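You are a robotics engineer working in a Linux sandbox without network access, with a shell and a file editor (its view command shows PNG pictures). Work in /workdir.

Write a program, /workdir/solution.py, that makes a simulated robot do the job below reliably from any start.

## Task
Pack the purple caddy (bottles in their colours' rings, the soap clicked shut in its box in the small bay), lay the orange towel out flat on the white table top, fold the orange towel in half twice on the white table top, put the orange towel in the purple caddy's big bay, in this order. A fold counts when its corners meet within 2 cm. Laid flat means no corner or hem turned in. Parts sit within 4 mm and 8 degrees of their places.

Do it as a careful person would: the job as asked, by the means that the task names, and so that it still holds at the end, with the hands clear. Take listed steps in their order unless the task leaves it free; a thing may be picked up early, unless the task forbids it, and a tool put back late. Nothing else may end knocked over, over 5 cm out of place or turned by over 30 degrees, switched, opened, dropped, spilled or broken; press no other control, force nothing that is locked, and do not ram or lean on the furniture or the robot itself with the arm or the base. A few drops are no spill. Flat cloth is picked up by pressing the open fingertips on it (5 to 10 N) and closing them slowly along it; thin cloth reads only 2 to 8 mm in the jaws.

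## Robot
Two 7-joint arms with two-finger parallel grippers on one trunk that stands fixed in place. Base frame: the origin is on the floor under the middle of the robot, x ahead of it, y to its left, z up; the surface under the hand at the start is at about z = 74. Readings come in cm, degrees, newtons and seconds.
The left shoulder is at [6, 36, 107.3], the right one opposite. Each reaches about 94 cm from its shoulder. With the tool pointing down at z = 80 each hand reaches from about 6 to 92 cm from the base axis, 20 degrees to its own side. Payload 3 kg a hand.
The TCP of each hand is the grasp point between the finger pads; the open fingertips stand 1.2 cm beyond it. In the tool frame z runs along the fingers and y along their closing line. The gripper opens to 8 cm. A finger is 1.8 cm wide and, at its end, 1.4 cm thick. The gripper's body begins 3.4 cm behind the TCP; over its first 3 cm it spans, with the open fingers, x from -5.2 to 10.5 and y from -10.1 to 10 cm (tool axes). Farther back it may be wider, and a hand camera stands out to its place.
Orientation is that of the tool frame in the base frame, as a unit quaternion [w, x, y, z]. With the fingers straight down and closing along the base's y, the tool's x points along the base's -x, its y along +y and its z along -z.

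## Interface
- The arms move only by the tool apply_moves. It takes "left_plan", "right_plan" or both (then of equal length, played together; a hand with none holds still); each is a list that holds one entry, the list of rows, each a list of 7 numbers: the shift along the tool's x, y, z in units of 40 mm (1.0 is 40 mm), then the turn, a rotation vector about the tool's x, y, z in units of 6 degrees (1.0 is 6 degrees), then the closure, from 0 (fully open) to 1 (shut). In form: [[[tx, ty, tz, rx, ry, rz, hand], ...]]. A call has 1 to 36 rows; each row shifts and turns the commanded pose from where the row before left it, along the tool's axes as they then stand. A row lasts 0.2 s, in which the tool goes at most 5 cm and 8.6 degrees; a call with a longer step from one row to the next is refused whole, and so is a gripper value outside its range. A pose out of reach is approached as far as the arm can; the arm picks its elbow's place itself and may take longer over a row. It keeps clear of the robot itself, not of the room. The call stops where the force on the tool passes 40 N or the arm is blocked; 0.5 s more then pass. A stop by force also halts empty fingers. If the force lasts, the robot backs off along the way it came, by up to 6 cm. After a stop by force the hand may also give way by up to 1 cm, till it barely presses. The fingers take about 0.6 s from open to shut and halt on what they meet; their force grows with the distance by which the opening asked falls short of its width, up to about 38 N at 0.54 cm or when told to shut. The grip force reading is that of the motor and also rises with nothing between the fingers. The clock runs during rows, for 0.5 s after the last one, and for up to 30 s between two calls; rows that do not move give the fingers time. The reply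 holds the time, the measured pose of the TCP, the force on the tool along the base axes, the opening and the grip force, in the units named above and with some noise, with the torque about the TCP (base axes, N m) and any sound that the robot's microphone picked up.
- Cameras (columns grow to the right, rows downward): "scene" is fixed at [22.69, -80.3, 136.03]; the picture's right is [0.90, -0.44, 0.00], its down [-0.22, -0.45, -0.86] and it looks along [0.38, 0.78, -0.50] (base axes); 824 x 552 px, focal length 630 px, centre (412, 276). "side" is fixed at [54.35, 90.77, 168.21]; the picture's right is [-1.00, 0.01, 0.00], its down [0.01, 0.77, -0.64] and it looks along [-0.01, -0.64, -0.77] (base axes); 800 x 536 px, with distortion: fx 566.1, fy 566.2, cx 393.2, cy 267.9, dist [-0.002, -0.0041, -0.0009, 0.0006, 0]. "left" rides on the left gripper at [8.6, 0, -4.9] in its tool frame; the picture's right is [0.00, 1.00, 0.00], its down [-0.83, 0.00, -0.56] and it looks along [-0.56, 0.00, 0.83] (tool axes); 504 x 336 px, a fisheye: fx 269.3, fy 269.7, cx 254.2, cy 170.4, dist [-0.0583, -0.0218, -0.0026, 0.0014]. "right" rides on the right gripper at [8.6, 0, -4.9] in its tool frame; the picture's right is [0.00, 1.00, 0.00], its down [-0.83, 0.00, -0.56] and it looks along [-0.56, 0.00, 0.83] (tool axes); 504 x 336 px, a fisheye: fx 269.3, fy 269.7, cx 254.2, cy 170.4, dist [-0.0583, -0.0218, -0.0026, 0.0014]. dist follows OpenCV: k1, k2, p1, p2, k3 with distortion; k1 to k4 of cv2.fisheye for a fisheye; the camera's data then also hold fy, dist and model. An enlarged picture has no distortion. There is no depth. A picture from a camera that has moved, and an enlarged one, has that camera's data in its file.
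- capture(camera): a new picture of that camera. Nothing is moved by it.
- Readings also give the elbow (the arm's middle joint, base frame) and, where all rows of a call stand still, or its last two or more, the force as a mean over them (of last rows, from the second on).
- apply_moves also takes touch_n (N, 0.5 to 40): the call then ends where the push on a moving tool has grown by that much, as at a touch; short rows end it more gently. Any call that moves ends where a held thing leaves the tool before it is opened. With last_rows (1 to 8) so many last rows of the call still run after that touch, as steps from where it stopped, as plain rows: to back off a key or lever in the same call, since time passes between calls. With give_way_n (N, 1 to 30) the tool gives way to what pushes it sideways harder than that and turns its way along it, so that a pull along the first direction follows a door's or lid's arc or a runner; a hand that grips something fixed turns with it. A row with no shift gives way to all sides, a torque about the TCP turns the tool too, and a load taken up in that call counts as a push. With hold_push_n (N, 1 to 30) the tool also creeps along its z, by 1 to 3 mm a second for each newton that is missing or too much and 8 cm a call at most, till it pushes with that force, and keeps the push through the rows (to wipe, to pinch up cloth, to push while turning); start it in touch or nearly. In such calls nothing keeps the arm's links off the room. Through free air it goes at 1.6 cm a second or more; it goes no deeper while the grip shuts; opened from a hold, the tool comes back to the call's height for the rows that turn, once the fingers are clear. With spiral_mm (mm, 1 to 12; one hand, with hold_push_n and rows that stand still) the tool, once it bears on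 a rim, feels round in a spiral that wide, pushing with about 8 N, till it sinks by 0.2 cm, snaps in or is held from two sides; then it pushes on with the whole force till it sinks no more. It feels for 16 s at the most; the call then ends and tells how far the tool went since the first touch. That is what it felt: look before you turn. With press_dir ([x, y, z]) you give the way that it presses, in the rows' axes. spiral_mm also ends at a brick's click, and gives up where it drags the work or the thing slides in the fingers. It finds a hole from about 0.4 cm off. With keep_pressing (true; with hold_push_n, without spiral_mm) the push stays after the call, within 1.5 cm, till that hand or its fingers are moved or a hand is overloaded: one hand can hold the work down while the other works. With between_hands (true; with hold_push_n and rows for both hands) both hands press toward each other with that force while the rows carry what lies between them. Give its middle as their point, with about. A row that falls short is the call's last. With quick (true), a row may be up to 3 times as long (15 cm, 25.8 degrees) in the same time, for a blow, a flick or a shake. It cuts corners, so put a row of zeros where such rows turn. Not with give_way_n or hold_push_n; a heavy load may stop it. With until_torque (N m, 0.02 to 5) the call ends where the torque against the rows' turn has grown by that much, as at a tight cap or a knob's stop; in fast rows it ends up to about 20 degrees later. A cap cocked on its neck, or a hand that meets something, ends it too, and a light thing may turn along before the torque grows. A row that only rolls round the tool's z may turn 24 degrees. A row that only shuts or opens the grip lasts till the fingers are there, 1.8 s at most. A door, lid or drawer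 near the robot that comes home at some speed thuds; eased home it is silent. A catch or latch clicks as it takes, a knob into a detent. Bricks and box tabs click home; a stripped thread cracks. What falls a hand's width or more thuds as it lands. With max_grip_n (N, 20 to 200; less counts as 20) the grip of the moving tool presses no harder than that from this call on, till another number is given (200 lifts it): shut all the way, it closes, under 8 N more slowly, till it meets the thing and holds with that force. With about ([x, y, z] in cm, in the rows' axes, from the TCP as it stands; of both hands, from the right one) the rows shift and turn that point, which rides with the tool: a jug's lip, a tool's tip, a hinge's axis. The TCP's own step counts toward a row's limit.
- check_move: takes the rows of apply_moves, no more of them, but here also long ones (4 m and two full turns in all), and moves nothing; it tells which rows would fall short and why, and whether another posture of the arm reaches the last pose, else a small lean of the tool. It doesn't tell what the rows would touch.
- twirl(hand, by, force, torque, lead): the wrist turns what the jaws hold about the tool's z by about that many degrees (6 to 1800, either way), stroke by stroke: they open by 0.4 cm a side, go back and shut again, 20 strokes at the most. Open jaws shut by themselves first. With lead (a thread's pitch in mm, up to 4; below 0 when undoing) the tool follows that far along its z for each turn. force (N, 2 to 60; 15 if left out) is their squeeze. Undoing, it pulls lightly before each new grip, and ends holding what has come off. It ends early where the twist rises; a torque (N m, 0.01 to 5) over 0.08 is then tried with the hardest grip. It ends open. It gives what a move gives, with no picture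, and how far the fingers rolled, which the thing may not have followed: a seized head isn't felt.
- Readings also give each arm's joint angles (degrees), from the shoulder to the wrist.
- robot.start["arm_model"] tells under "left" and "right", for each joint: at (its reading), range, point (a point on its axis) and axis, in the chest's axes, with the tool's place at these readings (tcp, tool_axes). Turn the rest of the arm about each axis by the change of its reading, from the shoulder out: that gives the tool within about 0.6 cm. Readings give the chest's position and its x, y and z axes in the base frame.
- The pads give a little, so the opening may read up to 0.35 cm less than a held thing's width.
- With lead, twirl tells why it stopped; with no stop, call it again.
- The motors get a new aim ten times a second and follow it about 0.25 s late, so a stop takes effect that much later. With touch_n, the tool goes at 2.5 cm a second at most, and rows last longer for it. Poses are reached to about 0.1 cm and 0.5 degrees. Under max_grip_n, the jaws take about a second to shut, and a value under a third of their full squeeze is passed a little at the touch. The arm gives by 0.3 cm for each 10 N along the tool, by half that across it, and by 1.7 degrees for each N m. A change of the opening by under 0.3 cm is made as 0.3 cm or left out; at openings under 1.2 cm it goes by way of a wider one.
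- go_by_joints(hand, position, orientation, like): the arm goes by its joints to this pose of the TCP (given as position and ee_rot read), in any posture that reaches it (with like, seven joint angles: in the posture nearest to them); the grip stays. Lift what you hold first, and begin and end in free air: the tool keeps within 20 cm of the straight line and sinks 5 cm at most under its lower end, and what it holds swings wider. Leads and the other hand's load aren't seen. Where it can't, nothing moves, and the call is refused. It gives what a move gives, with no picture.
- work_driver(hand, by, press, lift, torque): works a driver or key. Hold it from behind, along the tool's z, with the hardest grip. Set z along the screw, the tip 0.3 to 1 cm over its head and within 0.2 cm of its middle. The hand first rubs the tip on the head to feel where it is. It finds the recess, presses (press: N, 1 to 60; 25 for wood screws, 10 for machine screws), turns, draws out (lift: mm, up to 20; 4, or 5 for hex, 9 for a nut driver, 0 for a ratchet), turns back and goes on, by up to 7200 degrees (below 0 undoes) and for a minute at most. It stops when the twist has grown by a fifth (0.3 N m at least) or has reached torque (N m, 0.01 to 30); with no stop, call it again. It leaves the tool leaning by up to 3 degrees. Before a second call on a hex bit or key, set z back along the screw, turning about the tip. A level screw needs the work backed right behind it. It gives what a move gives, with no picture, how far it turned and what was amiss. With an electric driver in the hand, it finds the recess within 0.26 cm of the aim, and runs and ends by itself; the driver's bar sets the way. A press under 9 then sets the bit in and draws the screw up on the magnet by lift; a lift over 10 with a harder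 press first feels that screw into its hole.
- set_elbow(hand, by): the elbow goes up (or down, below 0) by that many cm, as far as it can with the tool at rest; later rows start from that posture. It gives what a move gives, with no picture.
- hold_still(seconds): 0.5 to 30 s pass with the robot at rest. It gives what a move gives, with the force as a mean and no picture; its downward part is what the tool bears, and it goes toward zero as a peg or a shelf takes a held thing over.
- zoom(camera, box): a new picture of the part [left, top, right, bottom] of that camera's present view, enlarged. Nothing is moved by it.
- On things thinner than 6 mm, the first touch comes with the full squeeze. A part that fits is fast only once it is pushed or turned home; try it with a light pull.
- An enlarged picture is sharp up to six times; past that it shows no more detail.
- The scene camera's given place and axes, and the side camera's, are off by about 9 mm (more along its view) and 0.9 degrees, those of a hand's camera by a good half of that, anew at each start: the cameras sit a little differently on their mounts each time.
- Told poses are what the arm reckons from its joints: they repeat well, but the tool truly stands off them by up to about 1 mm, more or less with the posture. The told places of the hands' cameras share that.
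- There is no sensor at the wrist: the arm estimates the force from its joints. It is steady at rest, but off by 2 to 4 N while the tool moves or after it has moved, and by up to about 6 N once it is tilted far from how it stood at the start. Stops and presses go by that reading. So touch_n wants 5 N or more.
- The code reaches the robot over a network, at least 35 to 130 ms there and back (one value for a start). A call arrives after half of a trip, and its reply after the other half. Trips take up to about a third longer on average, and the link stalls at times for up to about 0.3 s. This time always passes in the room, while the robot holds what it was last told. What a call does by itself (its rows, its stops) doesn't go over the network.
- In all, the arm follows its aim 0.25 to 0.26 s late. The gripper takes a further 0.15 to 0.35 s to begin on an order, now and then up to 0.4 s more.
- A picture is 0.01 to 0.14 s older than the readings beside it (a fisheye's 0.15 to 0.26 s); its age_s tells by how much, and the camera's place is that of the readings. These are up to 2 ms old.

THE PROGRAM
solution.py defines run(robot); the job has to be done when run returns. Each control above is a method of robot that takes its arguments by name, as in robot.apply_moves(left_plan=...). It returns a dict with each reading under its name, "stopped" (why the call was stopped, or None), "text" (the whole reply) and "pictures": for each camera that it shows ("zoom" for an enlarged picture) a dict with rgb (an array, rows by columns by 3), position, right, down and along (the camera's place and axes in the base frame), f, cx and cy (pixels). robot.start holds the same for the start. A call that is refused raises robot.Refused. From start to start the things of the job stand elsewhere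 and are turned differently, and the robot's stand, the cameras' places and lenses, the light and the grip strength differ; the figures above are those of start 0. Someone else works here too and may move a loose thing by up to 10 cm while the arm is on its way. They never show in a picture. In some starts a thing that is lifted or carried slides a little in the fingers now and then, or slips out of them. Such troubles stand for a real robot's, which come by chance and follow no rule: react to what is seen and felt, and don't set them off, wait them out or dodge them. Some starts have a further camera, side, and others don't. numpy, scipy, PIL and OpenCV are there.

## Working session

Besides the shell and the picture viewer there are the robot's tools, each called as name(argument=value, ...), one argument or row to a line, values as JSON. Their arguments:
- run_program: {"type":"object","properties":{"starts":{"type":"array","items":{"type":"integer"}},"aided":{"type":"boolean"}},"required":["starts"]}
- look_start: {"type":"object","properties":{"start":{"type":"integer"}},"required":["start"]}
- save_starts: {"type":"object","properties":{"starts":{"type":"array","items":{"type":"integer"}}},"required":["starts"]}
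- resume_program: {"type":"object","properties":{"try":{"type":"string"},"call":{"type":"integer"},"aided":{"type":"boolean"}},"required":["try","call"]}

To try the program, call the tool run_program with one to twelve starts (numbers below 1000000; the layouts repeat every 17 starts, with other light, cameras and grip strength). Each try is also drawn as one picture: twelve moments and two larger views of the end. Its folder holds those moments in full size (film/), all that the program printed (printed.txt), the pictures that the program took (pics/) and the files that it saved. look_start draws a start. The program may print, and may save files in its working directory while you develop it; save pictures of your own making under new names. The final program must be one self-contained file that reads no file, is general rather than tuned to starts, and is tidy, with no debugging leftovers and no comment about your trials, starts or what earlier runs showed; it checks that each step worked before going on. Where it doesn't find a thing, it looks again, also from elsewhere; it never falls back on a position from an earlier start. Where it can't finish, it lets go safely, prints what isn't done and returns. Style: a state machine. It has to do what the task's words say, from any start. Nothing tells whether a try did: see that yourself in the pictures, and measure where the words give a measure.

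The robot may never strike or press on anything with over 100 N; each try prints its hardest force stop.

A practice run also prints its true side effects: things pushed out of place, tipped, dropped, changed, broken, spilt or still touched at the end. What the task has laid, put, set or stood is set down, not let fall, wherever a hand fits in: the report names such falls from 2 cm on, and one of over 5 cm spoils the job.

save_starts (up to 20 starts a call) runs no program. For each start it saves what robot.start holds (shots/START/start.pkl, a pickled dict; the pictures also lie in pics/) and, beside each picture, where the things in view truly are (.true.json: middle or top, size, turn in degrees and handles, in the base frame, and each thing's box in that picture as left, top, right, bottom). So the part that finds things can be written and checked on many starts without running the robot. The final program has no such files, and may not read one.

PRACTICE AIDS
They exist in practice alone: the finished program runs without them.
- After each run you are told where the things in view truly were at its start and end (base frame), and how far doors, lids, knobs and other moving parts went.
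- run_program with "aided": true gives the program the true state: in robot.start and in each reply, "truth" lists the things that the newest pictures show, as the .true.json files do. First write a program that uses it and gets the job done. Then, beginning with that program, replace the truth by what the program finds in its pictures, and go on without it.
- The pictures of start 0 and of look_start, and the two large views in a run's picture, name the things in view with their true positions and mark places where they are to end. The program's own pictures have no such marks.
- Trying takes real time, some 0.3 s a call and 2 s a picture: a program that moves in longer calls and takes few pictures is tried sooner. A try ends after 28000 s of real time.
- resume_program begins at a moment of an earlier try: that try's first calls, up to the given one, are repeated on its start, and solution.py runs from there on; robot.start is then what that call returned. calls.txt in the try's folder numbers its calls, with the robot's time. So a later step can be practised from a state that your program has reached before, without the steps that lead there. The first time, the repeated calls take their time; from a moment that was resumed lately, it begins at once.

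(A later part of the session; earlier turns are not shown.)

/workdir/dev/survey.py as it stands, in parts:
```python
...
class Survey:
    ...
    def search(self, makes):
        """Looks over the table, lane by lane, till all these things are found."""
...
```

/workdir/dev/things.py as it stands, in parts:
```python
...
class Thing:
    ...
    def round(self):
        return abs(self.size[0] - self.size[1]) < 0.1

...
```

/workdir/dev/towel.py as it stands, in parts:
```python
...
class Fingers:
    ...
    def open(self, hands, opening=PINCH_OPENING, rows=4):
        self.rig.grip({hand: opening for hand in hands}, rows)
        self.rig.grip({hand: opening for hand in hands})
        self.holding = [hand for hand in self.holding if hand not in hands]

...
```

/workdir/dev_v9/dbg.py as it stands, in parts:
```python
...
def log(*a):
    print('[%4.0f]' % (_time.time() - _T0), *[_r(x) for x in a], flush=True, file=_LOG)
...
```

View /workdir/runs/141_start1012/film.png

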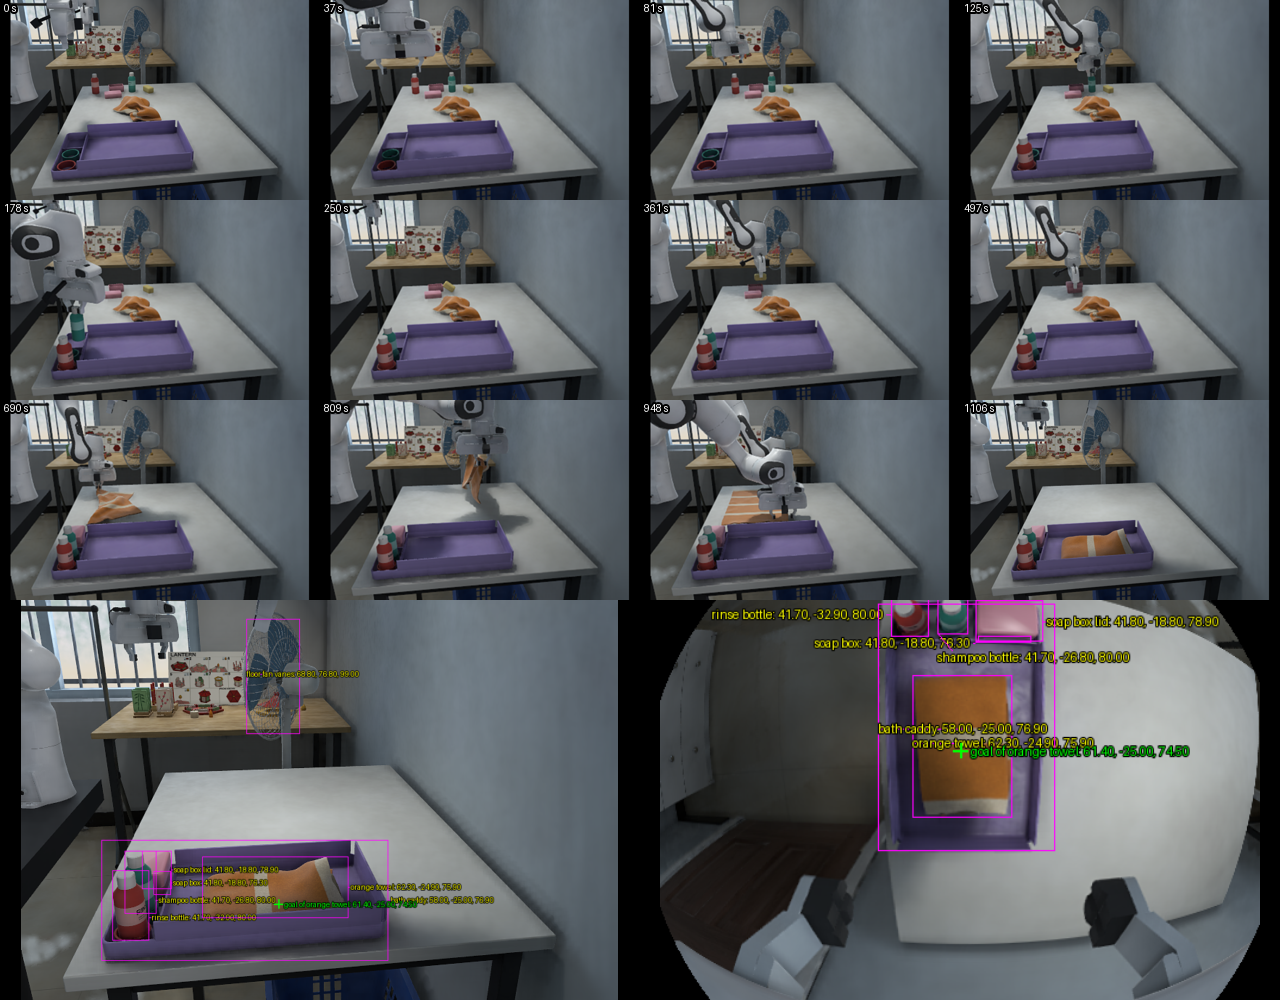

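```bash
cd /workdir; python3 fq.py 141 $(seq 1012 1023); python3 stw.py 141
```

```text
== 1012
    FOLD jaws ['1.29', '1.35']cloth 28 share 0.5 whole True sides [13.4, 45.79, 13.59, 45.8] gaps [0.33, 0.57, 0.15, 0.33] corners [[43.24, -2.23], [56.64, -2.27], [57.09, 43.52], [43.5, 43.57]] TRUE None
cloth 29 share 0.5 whole True sides [13.6, 46.0, 13.61, 45.6] gaps [0.43, 0.3, 0.29, 0.16] corners [[43.23, -1.62], [56.83, -1.7], [57.3, 44.3], [43.69, 43.98]] TRUE None
    FOLD jaws ['0.96']cloth 33 share 0.26 whole True sides [14.64, 23.03, 14.03, 22.99] gaps [0.58, 0.29, 1.02, 0.54] corners [[42.09, -2.09], [56.72, -2.84], [56.86, 20.18], [42.85, 20.88]] TRUE None
cloth 34 share 0.24 whole True sides [14.4, 21.25, 14.05, 21.52] gaps [0.28, 0.2, 0.83, 0.41] corners [[42.37, -0.96], [56.77, -1.21], [56.81, 20.04], [42.77, 20.55]] TRUE None
    STOW jaws ['1.52']   [19.41, 14.41] 0.24== 1013
    FOLD jaws ['1.38', '1.3']cloth 27 share 0.49 whole True sides [13.6, 45.6, 13.6, 45.6] gaps [0.51, 0.58, 0.14, 0.32] corners [[43.71, -26.95], [57.31, -26.75], [57.11, 18.85], [43.51, 18.65]] TRUE None
cloth 28 share 0.5 whole True sides [13.6, 46.0, 13.81, 45.8] gaps [0.58, 0.51, 0.32, 0.32] corners [[43.71, -26.95], [57.31, -26.75], [57.31, 19.25], [43.51, 18.85]] TRUE None
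    FOLD jaws ['1.59']cloth 32 share 0.26 whole True sides [14.0, 23.41, 13.83, 23.43] gaps [0.42, 0.26, 0.84, 0.31] corners [[43.75, -27.47], [57.75, -27.47], [57.02, -4.08], [43.18, -4.04]] TRUE None
cloth 33 share 0.24 whole True sides [14.0, 21.81, 13.96, 22.04] gaps [0.14, 0.12, 0.45, 0.19] corners [[43.74, -26.73], [57.72, -26.21], [56.98, -4.4], [43.02, -4.7]] TRUE None
    STOW jaws ['1.31']   [20.4, 15.0] 0.25== 1014
    FOLD jaws ['1.08', '0.56']cloth 26 share 0.49 whole True sides [13.38, 45.84, 13.59, 45.6] gaps [0.55, 0.25, 0.25, 0.46] corners [[45.66, -13.66], [59.03, -13.08], [57.37, 32.73], [43.8, 31.9]] TRUE None
cloth 27 share 0.49 whole True sides [13.49, 46.01, 13.54, 45.66] gaps [0.18, 0.34, 0.2, 0.16] corners [[45.51, -13.38], [58.97, -12.61], [57.26, 33.36], [43.76, 32.25]] TRUE None
    FOLD jaws ['0.9']cloth 31 share 0.26 whole True sides [13.85, 23.53, 13.72, 23.52] gaps [0.26, 0.13, 0.82, 0.34] corners [[45.14, -13.92], [58.99, -13.53], [57.75, 9.97], [44.04, 9.58]] TRUE None
cloth 32 share 0.24 whole True sides [13.86, 22.21, 13.79, 22.35] gaps [0.14, 0.07, 0.66, 0.43] corners [[45.17, -13.39], [59.0, -12.53], [57.66, 9.64], [43.89, 8.93]] TRUE None
    STOW jaws ['1.4']   [19.42, 15.23] 0.24== 1015
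    FOLD jaws ['1.26', '1.37']cloth 22 share 0.49 whole True sides [13.6, 45.61, 13.59, 45.6] gaps [0.3, 0.42, 0.11, 0.42] corners [[45.19, -12.02], [58.79, -11.78], [58.36, 33.82], [44.76, 33.58]] TRUE None
cloth 23 share 0.5 whole True sides [13.61, 46.1, 13.61, 46.2] gaps [0.42, 0.32, 0.1, 0.32] corners [[44.98, -12.4], [58.58, -11.8], [58.38, 34.3], [44.78, 33.8]] TRUE None
    FOLD jaws ['0.9']cloth 27 share 0.26 whole True sides [14.2, 23.22, 13.61, 23.4] gaps [0.42, 0.32, 0.76, 0.58] corners [[44.58, -12.0], [58.78, -12.2], [57.78, 11.0], [44.18, 11.4]] TRUE None
cloth 28 share 0.24 whole True sides [14.02, 21.92, 13.73, 21.8] gaps [0.18, 0.09, 0.62, 0.4] corners [[44.5, -11.28], [58.52, -11.23], [57.68, 10.68], [43.94, 10.51]] TRUE None
    STOW jaws ['1.6']   [19.81, 15.82] 0.23== 1016
    FOLD jaws ['1.4', '1.33']cloth 27 share 0.5 whole True sides [13.6, 46.0, 13.61, 45.4] gaps [0.14, 0.14, 0.14, 0.32] corners [[43.58, -17.21], [57.18, -17.41], [56.98, 28.59], [43.38, 28.19]] TRUE None
cloth 28 share 0.5 whole True sides [13.58, 46.0, 13.62, 45.6] gaps [0.29, 0.34, 0.08, 0.15] corners [[43.37, -16.97], [56.95, -16.85], [57.03, 29.15], [43.42, 28.63]] TRUE None
    FOLD jaws ['0.97']cloth 32 share 0.26 whole True sides [14.01, 23.22, 13.85, 23.43] gaps [0.31, 0.18, 0.62, 0.31] corners [[43.65, -17.51], [57.66, -17.33], [56.71, 5.87], [42.87, 5.91]] TRUE None
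cloth 33 share 0.24 whole True sides [14.02, 21.42, 13.89, 21.84] gaps [0.37, 0.24, 0.47, 0.31] corners [[43.65, -16.37], [57.65, -15.67], [56.66, 5.73], [42.77, 5.45]] TRUE None
    STOW jaws ['1.61']   [19.99, 15.38] 0.24== 1017
    FOLD jaws ['1.48', '1.22']cloth 34 share 0.49 whole True sides [13.6, 45.39, 13.81, 45.59] gaps [0.29, 0.3, 0.32, 0.57] corners [[43.03, -7.5], [56.63, -7.26], [56.18, 38.13], [42.38, 38.09]] TRUE None
cloth 35 share 0.49 whole True sides [13.62, 45.8, 13.81, 45.8] gaps [0.32, 0.43, 0.14, 0.71] corners [[43.22, -7.51], [56.83, -7.26], [56.38, 38.54], [42.57, 38.29]] TRUE None
    FOLD jaws ['0.86']cloth 39 share 0.25 whole True sides [13.8, 23.0, 13.8, 23.2] gaps [0.14, 0.32, 0.58, 0.42] corners [[42.81, -7.48], [56.61, -7.48], [56.41, 15.52], [42.61, 15.72]] TRUE None
cloth 40 share 0.24 whole True sides [13.8, 21.8, 13.6, 22.0] gaps [0.32, 0.32, 0.71, 0.32] corners [[43.01, -6.88], [56.81, -6.68], [56.41, 15.12], [42.81, 15.12]] TRUE None
    STOW jaws ['1.51']   [19.63, 14.25] 0.23== 1018
    FOLD jaws ['1.2', '1.22']cloth 34 share 0.49 whole True sides [13.4, 45.6, 13.4, 45.4] gaps [0.42, 0.58, 0.14, 0.14] corners [[43.61, -17.0], [57.01, -17.0], [57.01, 28.6], [43.61, 28.4]] TRUE None
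cloth 35 share 0.5 whole True sides [13.6, 46.0, 13.61, 45.6] gaps [0.42, 0.42, 0.14, 0.14] corners [[43.81, -17.0], [57.41, -16.8], [57.21, 29.2], [43.61, 28.6]] TRUE None
    FOLD jaws ['0.87']cloth 39 share 0.25 whole True sides [14.0, 23.2, 13.81, 23.4] gaps [0.42, 0.51, 0.99, 0.32] corners [[43.01, -17.4], [57.01, -17.6], [56.61, 5.6], [42.81, 6.0]] TRUE None
cloth 40 share 0.24 whole True sides [14.03, 21.61, 13.8, 21.97] gaps [0.27, 0.03, 0.72, 0.29] corners [[43.29, -16.63], [57.31, -16.32], [56.75, 5.27], [42.94, 5.33]] TRUE None
    STOW jaws ['1.43']   [18.8, 15.21] 0.23== 1019
    FOLD jaws ['1.2', '1.08']cloth 24 share 0.49 whole True sides [13.39, 45.63, 13.41, 45.87] gaps [0.07, 0.17, 0.04, 0.51] corners [[44.02, -12.13], [57.41, -11.84], [56.88, 33.79], [43.46, 33.74]] TRUE None
cloth 25 share 0.5 whole True sides [13.59, 45.83, 13.4, 46.59] gaps [0.16, 0.3, 0.16, 0.17] corners [[43.99, -12.15], [57.57, -11.67], [56.88, 34.15], [43.48, 34.43]] TRUE None
    FOLD jaws ['0.9']cloth 29 share 0.25 whole True sides [13.85, 23.22, 13.87, 22.98] gaps [0.27, 0.24, 0.64, 0.48] corners [[43.83, -11.78], [57.68, -11.99], [56.83, 11.21], [42.96, 11.19]] TRUE None
cloth 30 share 0.24 whole True sides [13.95, 22.24, 13.87, 22.55] gaps [0.28, 0.47, 1.0, 0.66] corners [[43.85, -12.01], [57.78, -11.45], [56.85, 10.77], [42.99, 10.53]] TRUE None
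    STOW jaws ['1.35']   [21.62, 16.03] 0.24== 1020
    FOLD jaws ['0.59', '1.24']cloth 33 share 0.5 whole True sides [13.78, 45.65, 13.49, 45.84] gaps [0.19, 0.02, 0.24, 0.8] corners [[43.11, 2.53], [56.88, 2.75], [55.09, 48.36], [41.61, 48.34]] TRUE None
cloth 34 share 0.5 whole True sides [13.77, 45.91, 13.53, 46.11] gaps [0.2, 0.34, 0.33, 0.31] corners [[43.59, 2.96], [57.34, 3.57], [55.04, 49.42], [41.51, 49.02]] TRUE None
    FOLD jaws ['1.39']cloth 38 share 0.26 whole True sides [13.8, 23.2, 13.6, 23.3] gaps [0.1, 0.14, 0.58, 0.14] corners [[43.16, 2.34], [56.96, 2.24], [56.56, 25.44], [42.96, 25.64]] TRUE None
cloth 39 share 0.24 whole True sides [13.84, 21.61, 13.4, 22.6] gaps [1.03, 0.71, 0.71, 0.14] corners [[43.36, 2.24], [57.16, 3.24], [56.56, 24.84], [43.16, 24.84]] TRUE None
    STOW jaws ['1.43']   [21.0, 15.01] 0.23== 1021
    FOLD jaws ['0.48', '0.45']cloth 31 share 0.5 whole True sides [13.51, 46.17, 13.74, 45.65] gaps [0.4, 0.33, 0.23, 0.61] corners [[43.98, -17.97], [57.48, -17.46], [55.52, 28.66], [41.82, 27.62]] TRUE None
cloth 32 share 0.5 whole True sides [13.57, 46.35, 13.67, 45.78] gaps [0.42, 0.25, 0.21, 0.08] corners [[43.91, -17.81], [57.45, -16.98], [55.48, 29.32], [41.88, 27.93]] TRUE None
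    FOLD jaws ['0.8']cloth 36 share 0.26 whole True sides [14.01, 23.26, 13.86, 23.4] gaps [0.37, 0.14, 0.46, 0.39] corners [[43.42, -17.83], [57.42, -17.24], [56.35, 5.99], [42.5, 5.55]] TRUE None
cloth 37 share 0.25 whole True sides [14.01, 21.83, 13.87, 22.06] gaps [0.13, 0.12, 0.45, 0.43] corners [[43.38, -16.9], [57.38, -16.17], [56.29, 5.63], [42.42, 5.14]] TRUE None
    STOW jaws ['1.38']   [21.6, 15.1] 0.24== 1022
    FOLD jaws ['0.48', '1.31']cloth 22 share 0.5 whole True sides [13.4, 46.8, 13.59, 46.79] gaps [0.17, 0.29, 0.16, 0.28] corners [[43.76, -13.18], [57.16, -13.09], [57.46, 33.71], [43.87, 33.61]] TRUE None
cloth 23 share 0.5 whole True sides [13.5, 46.2, 13.78, 46.01] gaps [0.3, 0.56, 0.15, 0.15] corners [[43.57, -12.0], [57.07, -11.88], [57.25, 34.32], [43.47, 34.0]] TRUE None
    FOLD jaws ['0.91']cloth 27 share 0.26 whole True sides [14.22, 23.43, 13.61, 23.57] gaps [0.45, 0.31, 0.71, 0.41] corners [[42.92, -12.37], [57.14, -12.76], [56.68, 10.66], [43.08, 11.2]] TRUE None
cloth 28 share 0.24 whole True sides [14.0, 22.2, 13.8, 22.2] gaps [0.32, 0.14, 0.58, 0.32] corners [[43.01, -11.44], [57.01, -11.44], [56.61, 10.76], [42.81, 10.76]] TRUE None
    STOW jaws ['1.47']   [20.19, 15.38] 0.24== 1023
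    FOLD jaws ['1.26', '0.67']cloth 34 share 0.5 whole True sides [13.4, 45.79, 13.72, 45.02] gaps [0.11, 0.33, 0.12, 0.16] corners [[55.12, -21.87], [68.52, -22.02], [67.98, 23.77], [54.27, 23.15]] TRUE None
cloth 35 share 0.49 whole True sides [13.58, 45.6, 13.61, 45.1] gaps [0.42, 0.42, 0.15, 0.24] corners [[55.14, -21.67], [68.72, -21.62], [68.08, 23.98], [54.48, 23.43]] TRUE None
    FOLD jaws ['0.9']    FOLD jaws ['1.09', '1.26']cloth 59 share 0.5 whole True sides [13.58, 45.8, 13.78, 46.0] gaps [0.2, 0.05, 0.43, 0.7] corners [[54.6, -22.3], [68.18, -22.18], [68.04, 23.62], [54.26, 23.7]] TRUE None
cloth 60 share 0.5 whole True sides [13.6, 46.4, 13.8, 46.59] gaps [0.32, 0.29, 0.43, 1.14] corners [[54.73, -22.26], [68.33, -22.01], [68.28, 24.39], [54.48, 24.34]] TRUE None
    FOLD jaws ['0.88']cloth 64 share 0.26 whole True sides [14.24, 23.61, 13.8, 23.4] gaps [0.57, 1.03, 0.89, 0.44] corners [[54.0, -22.54], [68.23, -22.96], [67.81, 0.65], [54.01, 0.86]] TRUE None
cloth 65 share 0.25 whole True sides [14.4, 22.8, 13.8, 22.6] gaps [0.51, 0.91, 1.3, 0.32] corners [[53.9, -22.24], [68.3, -22.44], [67.9, 0.36], [54.1, 0.36]] TRUE None
    STOW jaws ['1.42']   [21.4, 16.0] 0.24
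```

```bash
cd /workdir; sed -n 425,484p dev/towel.py; sed -n 530,627p dev/towel.py
```

```text
            corners = {hand: np.array([near, corner[1]]) for hand, corner in corners.items()}
        self.draw_hem(corners, -1.0, site)


HEM_GRIP, SIDE_GRIP = 2.5, 3.0                 # how far in from the far hem and from its ends it is pinched
PINCH_DRAG = 2.7                               # that pinch draws the whole towel this far along
FLAPS = (5.75, 6.7)                            # in each fold the hem comes to lie this far beyond the fingers
STAGGER = 0.5                                  # the first fold leans to the right, as the second pushes its layer out
STEP = 0.9                                     # that leaves this step between the layers at the left end
TOP_SHORT = 0.7                                # after the second fold the top layer is to end so much before the others
TOP_PLAY = (-0.4, 1.5)                         # outside of these bounds the towel is folded anew
TOP_LIMITS = (-1.0, 2.0)                       # and outside of these even if it has been refolded often
TWO_LAYERS, FOUR_LAYERS = 0.6, 1.15            # the least that the jaws read round a scooped end
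ALL_FAST = 1.16                                # and with the folded towel hanging from them, if no layer has shifted
TURNING_OVER = ((17.0, 13.0), (9.0, 9.0), (3.0, 3.0), (0.0, 0.0))         # way left and height in the second fold
UNROLLING = ((3.5, 0.5), (9.0, 1.5))           # way and rise of the opened fingers that sweep the hem flat
PACKET_HANG = 105.5                            # the height at which the folded towel is carried
STOWING = ((19.3, 19.5), (17.3, 18.0), (2.8, 2.5), (0.0, 0.0))            # way left and height in the bay
STOWED_GRIP = np.array([5.8, -2.0, 3.5])       # where the fingers end, from the middle of the big bay's floor
PACKET_SIZES = ((16.5, 10.5), (26.0, 17.0))    # least and greatest length and width of the folded towel's orange


class Folding:
    """Folds the flat towel, far hem on to near hem and then left end on to right end, and puts it in the caddy."""

    def __init__(self, rig, world, fingers):
        self.rig, self.world, self.fingers = rig, world, fingers
        self.bordered = False         # whether the end that comes on top has the pale border
        self.short = 0.0              # how far the layers under it stand out

    def sight_corner(self, hand, guess, outwards):
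        """The corner near this place as the hand sees it from close by."""
        corner = self.fingers.look(hand).corner(guess, np.array(outwards))
        log('   corner', hand, guess, corner)  # DBG
        true_corners(self.rig, '')  # DBG
        if corner is None or norm(corner - guess) > 3.0:
            raise Setback("the towel is not where it was")
        return corner

    def sight_end(self, hand, guess, outward, ahead, bordered, z):
        """The near corner of a folded end's top layer, which lies at height z, as seen from over its stripe."""
        over_stripe = at(guess - 11.0 * outward + 4.0 * ahead, HOVER_Z + 1.0)
        self.fingers.travel({hand: leaned_out(hand, over_stripe, heading(ahead))})
        corner = self.fingers.look(hand, z).end(guess, outward, ahead, bordered)
        log('   end', hand, guess, corner, bordered)  # DBG
        true_corners(self.rig, '')  # DBG
        if corner is None or norm(corner - guess) > 4.0:
            raise Setback("the towel's end is not where it should be")
        return corner

    def unroll(self, hands, way):
        """Lets go of a hem that has been turned over, and sweeps it flat."""
        rig = self.rig
        st(rig, 'turned over', hands)  # DBG
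        towel_now(rig, 'over')  # DBG
        self.fingers.open(hands, 4.0, 1)
        rig.go({hand: [leaned_out(hand, rig.aim[hand].p + at(far * way, rise), rig.aim[hand].yaw, 1.0)
                       for far, rise in UNROLLING] for hand in hands}, 0.4)
        log('   swept', [rig.aim[h].lean for h in hands])  # DBG
        self.fingers.lift_off(hands)
        self.unroll([hand], way)
        self.brush(hand, right + 1.8 * ahead, way)
        top = self.sight_end(hand, right - TOP_SHORT * way, way, ahead, self.bordered, CLOTH_Z + 2.0)
        self.short = (right - top) @ way
        log('   short', self.short, 'aside', (right - top) @ ahead)  # DBG
        if not bounds[0] < self.short < bounds[1]:
            raise Setback("the towel's corners do not meet")

    def brush(self, hand, end, way):
        """Strokes the shut fingertips close over the top layer, which may have stayed curled back, out to its end."""
        rig = self.rig
        stroke = [leaned_out(hand, at(end + far * way, TOUCH_Z + 2.6), rig.aim[hand].yaw, 1.0) for far in (-12.0, 3.0)]
        rig.opening[hand] = 0.0
        rig.go({hand: [stroke[0].at_height(FREE_Z), stroke[0]]}, 3.0)
        rig.go({hand: stroke[1]}, 0.6)
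        self.fingers.lift_off([hand])

    def stow(self, sheet, least):
        """Lifts the folded towel by its open end and, if the jaws still read this much, draws it into the big bay."""
        rig, fingers, caddy, hand = self.rig, self.fingers, self.world.caddy, "right"
        way = direction(wrap(caddy.yaw, 180.0))
        fingers.travel({"left": fingers.aside("left")})
        top = self.sight_end(hand, sheet.near("right"), -sheet.left, sheet.ahead, self.bordered, CLOTH_Z + 2.0)
        end = top - (max(self.short, 0.0) + 0.75) * sheet.left + 4.5 * sheet.ahead
        fingers.scoop(hand, end, sheet.left, 1.15, FOUR_LAYERS)
        peeled = Pose(rig.aim[hand].p + at(16.0 * sheet.left, 20.0), heading(sheet.ahead))
        fingers.carry([{hand: pose} for pose in (peeled, peeled.at_height(PACKET_HANG))], 2.5)
        self.check_hanging(hand)
        st(rig, 'hanging', [hand])  # DBG
        self.lay_lengthways(hand, caddy.place(BIG_BAY) + turn_z(heading(way)) @ STOWED_GRIP, way, least)

    def lay_lengthways(self, hand, place, way, least=0.0):
        """Draws the hanging towel down this way, its closed end trailing, and opens the jaws along it at that place."""
        rig, fingers = self.rig, self.fingers
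        goal = replace(leaned_out(hand, place + at(3.5 * way, 0.0), heading(way) + 90.0, 1.0), p=place)
        path = [goal.moved(at(-left_over * way, height)) for left_over, height in STOWING]
        fingers.carry([{hand: pose.at_height(PACKET_HANG)} for pose in (rig.aim[hand], path[0])], 2.5)
        rig.wait(1.0)
        st(rig, 'over the bay', [hand])  # DBG
        if rig.width(hand) < least:
            raise Setback("a layer of the towel has shifted in the grip")
        fingers.carry([{hand: pose} for pose in path[:-1]], 1.5)
        rig.move({hand: path[-1]}, 0.4, touch_n=6.0)
        st(rig, 'in the bay', [hand])  # DBG
        towel_now(rig, 'down')  # DBG
        fingers.check_hold()
        spread = np.linspace(0.0, FULL_OPENING - 0.5 - rig.width(hand), 11)[1:]
        rig.glide(hand, [rig.aim[hand].moved(-goal.R[:, 1] * more / 2) for more in spread], rig.width(hand) + spread)
        fingers.holding = []
        fingers.lift_off([hand])

    def lay_back(self):
        """Puts the folded towel back on the site."""
        place = at(self.fingers.site + [5.5, -14.0], TABLE_Z + STOWED_GRIP[2])
        self.lay_lengthways("right", place, np.array([0.0, -1.0]))

    def check_hanging(self, hand):
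        """The other hand looks under the lifted towel: a layer that has slipped out reaches down to the table."""
        grip, watch = self.rig.aim[hand].p, self.fingers.aside(OTHER[hand]).at_height(118.0)
        self.rig.go({OTHER[hand]: replace(watch, yaw=heading(grip - watch.p))})
        upright = np.array([[1.0, 0.0, 0.0], UP, [0.0, -1.0, 0.0]])
        chart = Chart(self.rig.look(OTHER[hand]), [-10.0, 0.0], [10.0, 30.0], 0.2, at(grip, TABLE_Z), upright)
        cv2.imwrite('hang%d.png' % _SHOWN[0], (chart.rgb // np.where(chart.seen, 1, 2)[..., None]).clip(0, 255).astype(np.uint8).transpose(1, 0, 2)[::-1, :, ::-1])  # DBG
        lowest = chart.xy[chart.mask("orange", 0.6), 1].min(initial=np.inf)
        log('   hangs down to', lowest, chart.seen.mean())  # DBG
        if lowest < 7.0:
            raise Setback("a layer of the towel has slipped out of the grip")

    def view_of_bay(self):
        fingers = self.fingers
        fingers.travel({"left": fingers.aside("left")})
        fingers.travel({"right": fingers.lookout("right", self.world.caddy.place(BIG_BAY))})
        return fingers.look("right", CLOTH_Z + 1.8)

    def in_bay(self, cloth):
        """The towel's orange as places along and across the big bay, from its middle."""
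        caddy = self.world.caddy
        return (cloth.chart.xy[cloth.orange] - caddy.place(BIG_BAY)[:2]) @ caddy.R[:2, :2]

    def on_caddy(self, cloth):
        return (abs(self.in_bay(cloth)) < BIG_BAY_SIZE / 2 + 1.0).all(axis=1).mean() > 0.4

    def check_stowed(self):
        cloth = self.view_of_bay()
        if not cloth.whole or cloth.share < 0.1:
            raise Setback("the towel is not to be seen in the big bay")
        ends = np.percentile(self.in_bay(cloth), [0.5, 99.5], axis=0)
        size = ends[1] - ends[0]
        log('   stowed', ends, size, cloth.share)  # DBG
        true_corners(self.rig, 'stowed')  # DBG
        folded = (size >= PACKET_SIZES[0]).all() and (size <= PACKET_SIZES[1]).all()
        if not folded or (abs(ends) > BIG_BAY_SIZE / 2 + 0.5).any():
            raise Setback("the towel does not lie folded in the big bay")

    def retrieve(self):
        """Takes the towel out of the caddy, or off it, and sets it down on the site."""
        self.fingers.take_anywhere(self.view_of_bay(), TOUCH_Z + 1.6)
        self.fingers.set_down()
```

```bash
cd /workdir; tail -42 runs/141_start1012/log.txt | cut -c1-260; ls runs/141_start1012/pics | tail -12
```

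```text
[1068] STATE JUDGE_TOWEL 924.3
[1072]   cloth 22 share 1.01 whole True sides [27.52, 45.71, 27.8, 46.01] gaps [0.72, 0.04, 0.58, 0.31] corners [[40.82, -2.23], [68.34, -1.99], [68.89, 43.72], [41.09, 43.78]] TRUE None
[1073]   cloth 23 share 1.01 whole True sides [27.8, 45.8, 28.0, 45.8] gaps [0.42, 0.58, 0.58, 0.42] corners [[40.87, -1.66], [68.67, -1.66], [69.07, 44.14], [41.07, 44.14]] TRUE None
[1073] STATE FOLD 931.8
[1077]    corner left [69.07, 44.14] [68.87, 43.74]
[1079]    corner right [68.67, -1.66] [68.67, -1.66]
[1088] pressed 948.6 l [66.38, 40.67, 75.55] F[-1.5, -0.8, 1.1] w6.47 J[-14, 40, 9, 112, -13, 29, -86] r [66.12, 1.28, 75.61] F[-2.6, 0.1, 2.9] w6.5 J[25, 54, 8, 85, -10, 42, -53] heard: snap None
[1097] pinched 954.3 l [66.38, 40.63, 75.53] F[-0.4, -1.6, 4.4] w1.29 J[-14, 40, 10, 112, -13, 29, -86] r [66.15, 1.38, 75.69] F[-3.5, 3.2, -2.3] w1.35 J[25, 54, 8, 85, -10, 42, -53] heard: snap None
[1103]    corner left [43.77, 44.14] [43.27, 43.94]
[1106]    corner right [43.57, -1.66] [42.97, -1.26]
[1114] turned over 964.0 l [49.02, 40.43, 76.79] F[-1.5, -1.3, -0.3] w1.29 J[-17, 22, 8, 147, -16, 12, -85] r [48.71, 1.27, 76.81] F[0.2, -0.3, -0.7] w1.35 J[31, 34, 9, 122, -12, 25, -40] heard: snap None
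[1122]    swept [[0.0, 0.0], [0.0, 0.0]]
[1123] STATE JUDGE_TOWEL 973.2
[1127]   cloth 28 share 0.5 whole True sides [13.4, 45.79, 13.59, 45.8] gaps [0.33, 0.57, 0.15, 0.33] corners [[43.24, -2.23], [56.64, -2.27], [57.09, 43.52], [43.5, 43.57]] TRUE None
[1130]   cloth 29 share 0.5 whole True sides [13.6, 46.0, 13.61, 45.6] gaps [0.43, 0.3, 0.29, 0.16] corners [[43.23, -1.62], [56.83, -1.7], [57.3, 44.3], [43.69, 43.98]] TRUE None
[1130] STATE FOLD 982.2
[1147]    stripe 2.31 0.67
[1147]    end left [43.23, -1.62] [42.83, -1.89] False
[1150]    stripe 2.24 0.65
[1150]    end left [43.69, 43.98] [43.1, 43.62] True
[1152] pressed [50.04822942 41.10388997 75.18553524] 1003.0 l [50.07, 41.15, 75.5] F[-1.3, -2.5, 7.5] w7.99 J[2, 25, -5, 144, 26, 12, -28] heard: snap None
[1160] pinched 1008.2 l [50.14, 37.76, 75.58] F[-4.5, 1.1, 5.6] w0.96 J[-11, 25, 9, 143, 38, 16, -39] heard: snap None
[1174] turned over 1015.4 l [49.69, 5.55, 77.85] F[-1.9, -0.9, 1.4] w0.92 J[41, 29, -5, 129, 7, 22, 31] heard: snap None
[1184]    swept [[0.0, -0.0]]
[1192]    stripe 2.28 0.67
[1192]    end left [42.82, -1.19] [42.4, -1.0] True
[1192]    short 0.9 aside 0.42
[1192] STATE JUDGE_TOWEL 1039.6
[1197]   cloth 33 share 0.26 whole True sides [14.64, 23.03, 14.03, 22.99] gaps [0.58, 0.29, 1.02, 0.54] corners [[42.09, -2.09], [56.72, -2.84], [56.86, 20.18], [42.85, 20.88]] TRUE None
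[1198]   cloth 34 share 0.24 whole True sides [14.4, 21.25, 14.05, 21.52] gaps [0.28, 0.2, 0.83, 0.41] corners [[42.37, -0.96], [56.77, -1.21], [56.81, 20.04], [42.77, 20.55]] TRUE None
[1198] STATE STOW 1050.0
[1203]    stripe 2.29 0.66
[1203]    end right [42.37, -0.96] [42.56, -0.88] True
[1206] pressed [47.11853577  1.15929329 75.55162413] 1063.1 r [47.17, 1.19, 75.92] F[-0.9, 0.7, 5.6] w7.95 J[32, 34, 9, 127, 3, 15, 38] heard: snap None
[1218] pinched 1069.2 r [47.3, 3.87, 76.02] F[-3.5, -2.1, 8.3] w1.52 J[9, 42, 32, 129, 9, 0, 24] heard: snap None
[1230]    hangs down to 11.4 0.75
[1230] hanging 1075.0 r [47.58, 19.97, 105.52] F[-0.7, -0.2, -1.9] w1.35 J[46, 28, 10, 82, -5, 70, 58] heard: snap None
[1243] over the bay 1081.4 r [48.04, -26.98, 105.51] F[-1.5, 3.0, -1.6] w1.29 J[24, -20, -12, 142, -5, 58, -74] heard: snap None
[1259] in the bay 1089.6 r [67.38, -26.91, 78.07] F[-1.4, 1.3, 0.4] w1.29 J[17, 39, -8, 110, 10, 32, -89] heard: snap None
[1266] STATE CHECK_BAY 1094.4
[1271]   cloth 36 share 0.24 whole True sides [21.74, 14.03, 21.97, 14.05] gaps [0.43, 1.18, 0.55, 0.51] corners [[51.33, -32.72], [73.05, -31.74], [72.69, -17.71], [50.74, -18.68]] TRUE None
[1271]    stowed [[-10.33, -7.41], [9.07, 7.0]] [19.41, 14.41] 0.24
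587_left.json
587_left.png
592_left.json
592_left.png
594_right.json
594_right.png
600_right.json
600_right.png
608_left.json
608_left.png
619_right.json
619_right.png
```

```bash
cd /workdir; python3 - <<'E'
import cv2,glob,numpy as np
ims=[]
for s in range(1012,1024):
    f=sorted(glob.glob(f'runs/141_start{s}/film/*.png'))[-1]
    im=cv2.imread(f)
    hsv=cv2.cvtColor(im,cv2.COLOR_BGR2HSV)
    m=((hsv[...,0]>115)&(hsv[...,0]<145)&(hsv[...,1]>70)&(hsv[...,2]>50)).astype(np.uint8)
    n,l,st,c=cv2.connectedComponentsWithStats(cv2.morphologyEx(m,cv2.MORPH_CLOSE,np.ones((9,9))))
    k=1+np.argmax(st[1:,4]); x,y,w,h=st[k,:4]
    cr=im[max(y-25,0):y+h+5,max(x-5,0):x+w+5]
    cr=cv2.resize(cr,(640,300),interpolation=cv2.INTER_CUBIC)
    cv2.putText(cr,str(s),(5,20),0,0.7,(0,255,255),2); ims.append(cr)
cv2.imwrite('/tmp/m.png',np.vstack([np.hstack(ims[i:i+3]) for i in range(0,12,3)]))
E
```

```text
(no output)
```

View /tmp/m.png

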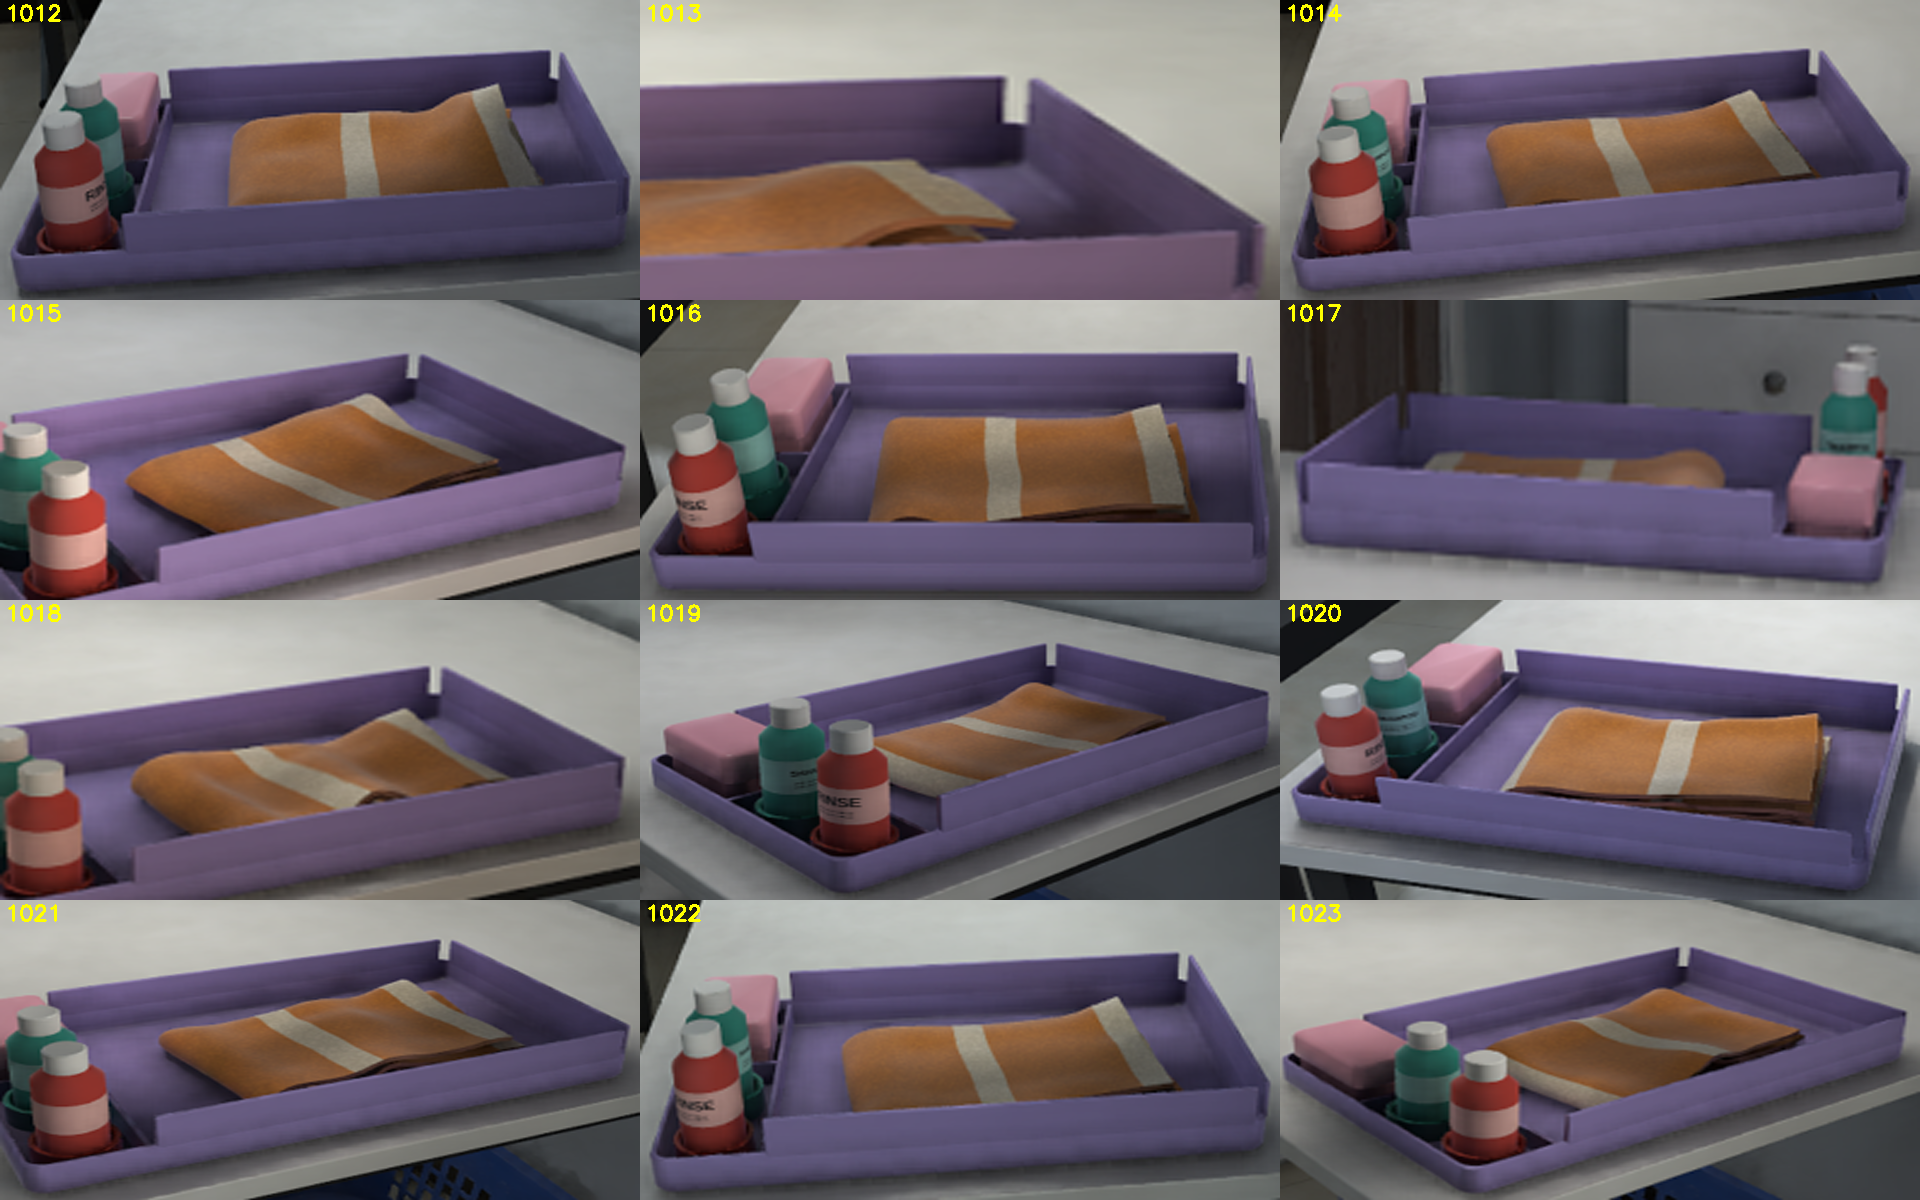

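```bash
cd /workdir; python3 - <<'E'
import re,numpy as np
E=dict((l.split(' ',1)[0],np.array(eval(l.split(' ',1)[1]))) for l in open('/tmp/e.txt'))
for s,c in E.items():
    L=open(f'runs/141_start{s}/log.txt').read().splitlines()
    sh=[l for l in L if ' short ' in l][-1]
    ends=[re.findall(r'\[([-\d.]+), ([-\d.]+)\]',l) for l in L if ' end left' in l or ' end right' in l][-4:]
    e=np.array([[float(v) for v in x[1]] for x in ends])
    pin=[l for l in L if 'pinched' in l][-2:]
    tv=[l for l in L if 'turned over' in l][-1]
    p2=eval(re.search(r' l (\[.*?\])',pin[0])[1]); t=eval(re.search(r' l (\[.*?\])',tv)[1]); p3=eval(re.search(r' r (\[.*?\])',pin[1])[1])
    bay=[l for l in L if 'in the bay' in l][-1]; b=eval(re.search(r' r (\[.*?\])',bay)[1])
    o=c[np.argsort(c[:,2])]
    print(s,sh[9:].strip(),'| right x %.2f top x(l) %.2f top x(r) %.2f'%(e[0,0],e[2,0],e[3,0]),'| grip2-left %.2f over-right %.2f'%(p2[0]-e[1,0],t[0]-e[0,0]),'| grip3-top %.2f'%(p3[0]-e[3,0]),'| y-bay',np.round(b[1]-o[:,1],1))
E
```

```text
1012 short 0.9 aside 0.42 | right x 42.83 top x(l) 42.40 top x(r) 42.56 | grip2-left 7.04 over-right 6.86 | grip3-top 4.74 | y-bay [1.9 1.9 3.8 4.2]
1013 short 0.3 aside 0.37 | right x 43.31 top x(l) 42.93 top x(r) 43.22 | grip2-left 7.13 over-right 6.84 | grip3-top 4.43 | y-bay [3.8 2.9 3.4 3.2]
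1014 short 0.7 aside 0.39 | right x 45.73 top x(l) 45.29 top x(r) 45.08 | grip2-left 7.38 over-right 6.40 | grip3-top 4.33 | y-bay [2.9 3.9 4.1 4.2]
1015 short 1.04 aside 0.36 | right x 44.98 top x(l) 44.58 top x(r) 44.13 | grip2-left 7.26 over-right 6.56 | grip3-top 4.54 | y-bay [3.  3.1 3.2 3. ]
1016 short 0.71 aside 0.3 | right x 43.26 top x(l) 42.94 top x(r) 43.18 | grip2-left 7.20 over-right 6.74 | grip3-top 4.43 | y-bay [3.9 3.6 3.4 3.1]
1017 short 0.7 aside 0.58 | right x 43.18 top x(l) 42.59 top x(r) 42.55 | grip2-left 7.13 over-right 6.76 | grip3-top 4.55 | y-bay [3.5 3.9 3.3 2.5]
1018 short 0.51 aside 0.38 | right x 43.16 top x(l) 42.78 top x(r) 42.98 | grip2-left 7.08 over-right 6.88 | grip3-top 4.54 | y-bay [3.9 3.9 4.2 4.5]
1019 short 0.91 aside 0.38 | right x 43.74 top x(l) 43.34 top x(r) 43.43 | grip2-left 7.11 over-right 6.81 | grip3-top 4.42 | y-bay [3.4 3.2 3.4 3. ]
1020 short 0.52 aside 0.22 | right x 43.32 top x(l) 43.10 top x(r) 43.28 | grip2-left 7.06 over-right 6.85 | grip3-top 4.44 | y-bay [3.3 3.5 3.4 2.4]
1021 short 1.0 aside 0.58 | right x 43.89 top x(l) 43.23 top x(r) 43.27 | grip2-left 7.45 over-right 6.23 | grip3-top 4.39 | y-bay [4.3 4.3 4.3 3.4]
1022 short 0.89 aside 0.36 | right x 43.40 top x(l) 43.02 top x(r) 42.91 | grip2-left 7.14 over-right 6.81 | grip3-top 4.64 | y-bay [3.  2.9 3.7 3.8]
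1023 short 0.53 aside 0.42 | right x 54.47 top x(l) 54.04 top x(r) 53.79 | grip2-left 6.99 over-right 6.82 | grip3-top 4.62 | y-bay [3.2 3.  3.9 3.5]
```

```bash
cd /workdir; ls runs | awk -F_ '{print $1}' | sort -n | uniq -c | tail -30 | tr '\n' ';'; echo; python3 stw.py 120 121 122 123 124 125 126 127 129 130 131 132 133 134 135 136 137 138 139 140 2>/dev/null | cut -c1-220 | tail -50
```

```text
      1 109;      1 110;      1 111;     12 112;      1 116;      1 117;     12 118;      1 119;      1 120;      1 121;      1 122;      1 123;      1 124;      1 125;     12 126;     12 127;     12 128;      1 129;      1 130;      1 131;      1 132;      1 133;      1 134;      1 135;      1 136;      1 137;      1 138;      1 139;      1 140;     12 141;
126_start100 Db 6.46 y [-0.2, 0.2, 2.4] x [-0.2, 0.5, 0.4] ax 3.9 w [1.54, 1.34] 2.7 -> 3.4 [[-1.8, -1.3], [-1.5, 0.0], [-3.3, -0.8]]
126_start106 Db 6.99 y [-0.5, -0.1, 0.6] x [-0.4, -0.1, 0.5] ax 4.0 w [1.4, 1.18] 1.4 -> 1.4 [[0.6, -0.4], [1.1, 0.3], [1.3, 0.5]]
126_start108 Db 7.19 y [0.2, 1.0, 2.3] x [-0.3, 0.1, 0.0] ax 4.0 w [1.36, 1.12] 2.3 -> 3.1 [[2.5, -0.8], [3.1, -0.2], [2.8, -0.7]]
126_start109 Db 7.23 y [-0.2, 0.0, 1.2] x [-0.7, -0.9, -0.9] ax 3.8 w [1.25, 1.12] 1.5 -> 3.3 [[0.8, -1.1], [1.0, -2.3], [0.1, -3.3]]
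126_start110 Db 6.94 y [-0.2, 0.0, 0.7] x [-0.3, -0.7, -0.8] ax 3.8 w [1.32, 1.2] 1.1 -> 1.2 [[0.9, 0.1], [0.3, -0.3], [-0.1, -0.5]]
126_start111 Db 7.21 y [0.0, 0.2, 1.0] x [-0.1, -0.3, -0.3] ax 3.9 w [1.24, 1.12] 1.0 -> 3.0 [[-0.1, -1.4], [1.4, -1.6], [1.9, -2.3]]
126_start112 Db 7.20 y [0.0, -0.2, 1.0] x [0.0, -0.8, -0.6] ax 3.7 w [1.29, 1.12] 1.2 -> 3.4 [[3.0, -0.8], [3.0, -1.7], [2.4, -1.9]]
126_start113 Db 7.00 y [-0.1, 0.3, 1.2] x [0.0, -0.5, -0.6] ax 3.9 w [1.44, 1.29] 1.4 -> 1.3 [[1.2, 0.4], [1.0, -0.1], [0.7, -0.5]]
126_start114 Db 6.98 y [-0.3, 0.0, 0.6] x [-0.2, -0.4, -0.5] ax 3.8 w [1.38, 1.25] 0.9 -> 1.3 [[1.2, 0.1], [0.5, -0.2], [0.2, -0.8]]
126_start115 Db 7.76 y [0.3, 0.6, 1.1] x [-0.2, -0.1, 0.9] ax 3.8 w [1.46, 1.27] 1.4 -> 1.1 [[1.1, -0.1], [0.8, 0.2], [0.8, 0.6]]
126_start116 Db 7.17 y [0.1, 0.4, 1.6] x [-0.3, -0.3, 0.0] ax 3.9 w [1.38, 1.27] 1.6 -> 1.4 [[0.8, 0.1], [1.2, 0.0], [1.2, 0.7]]
```

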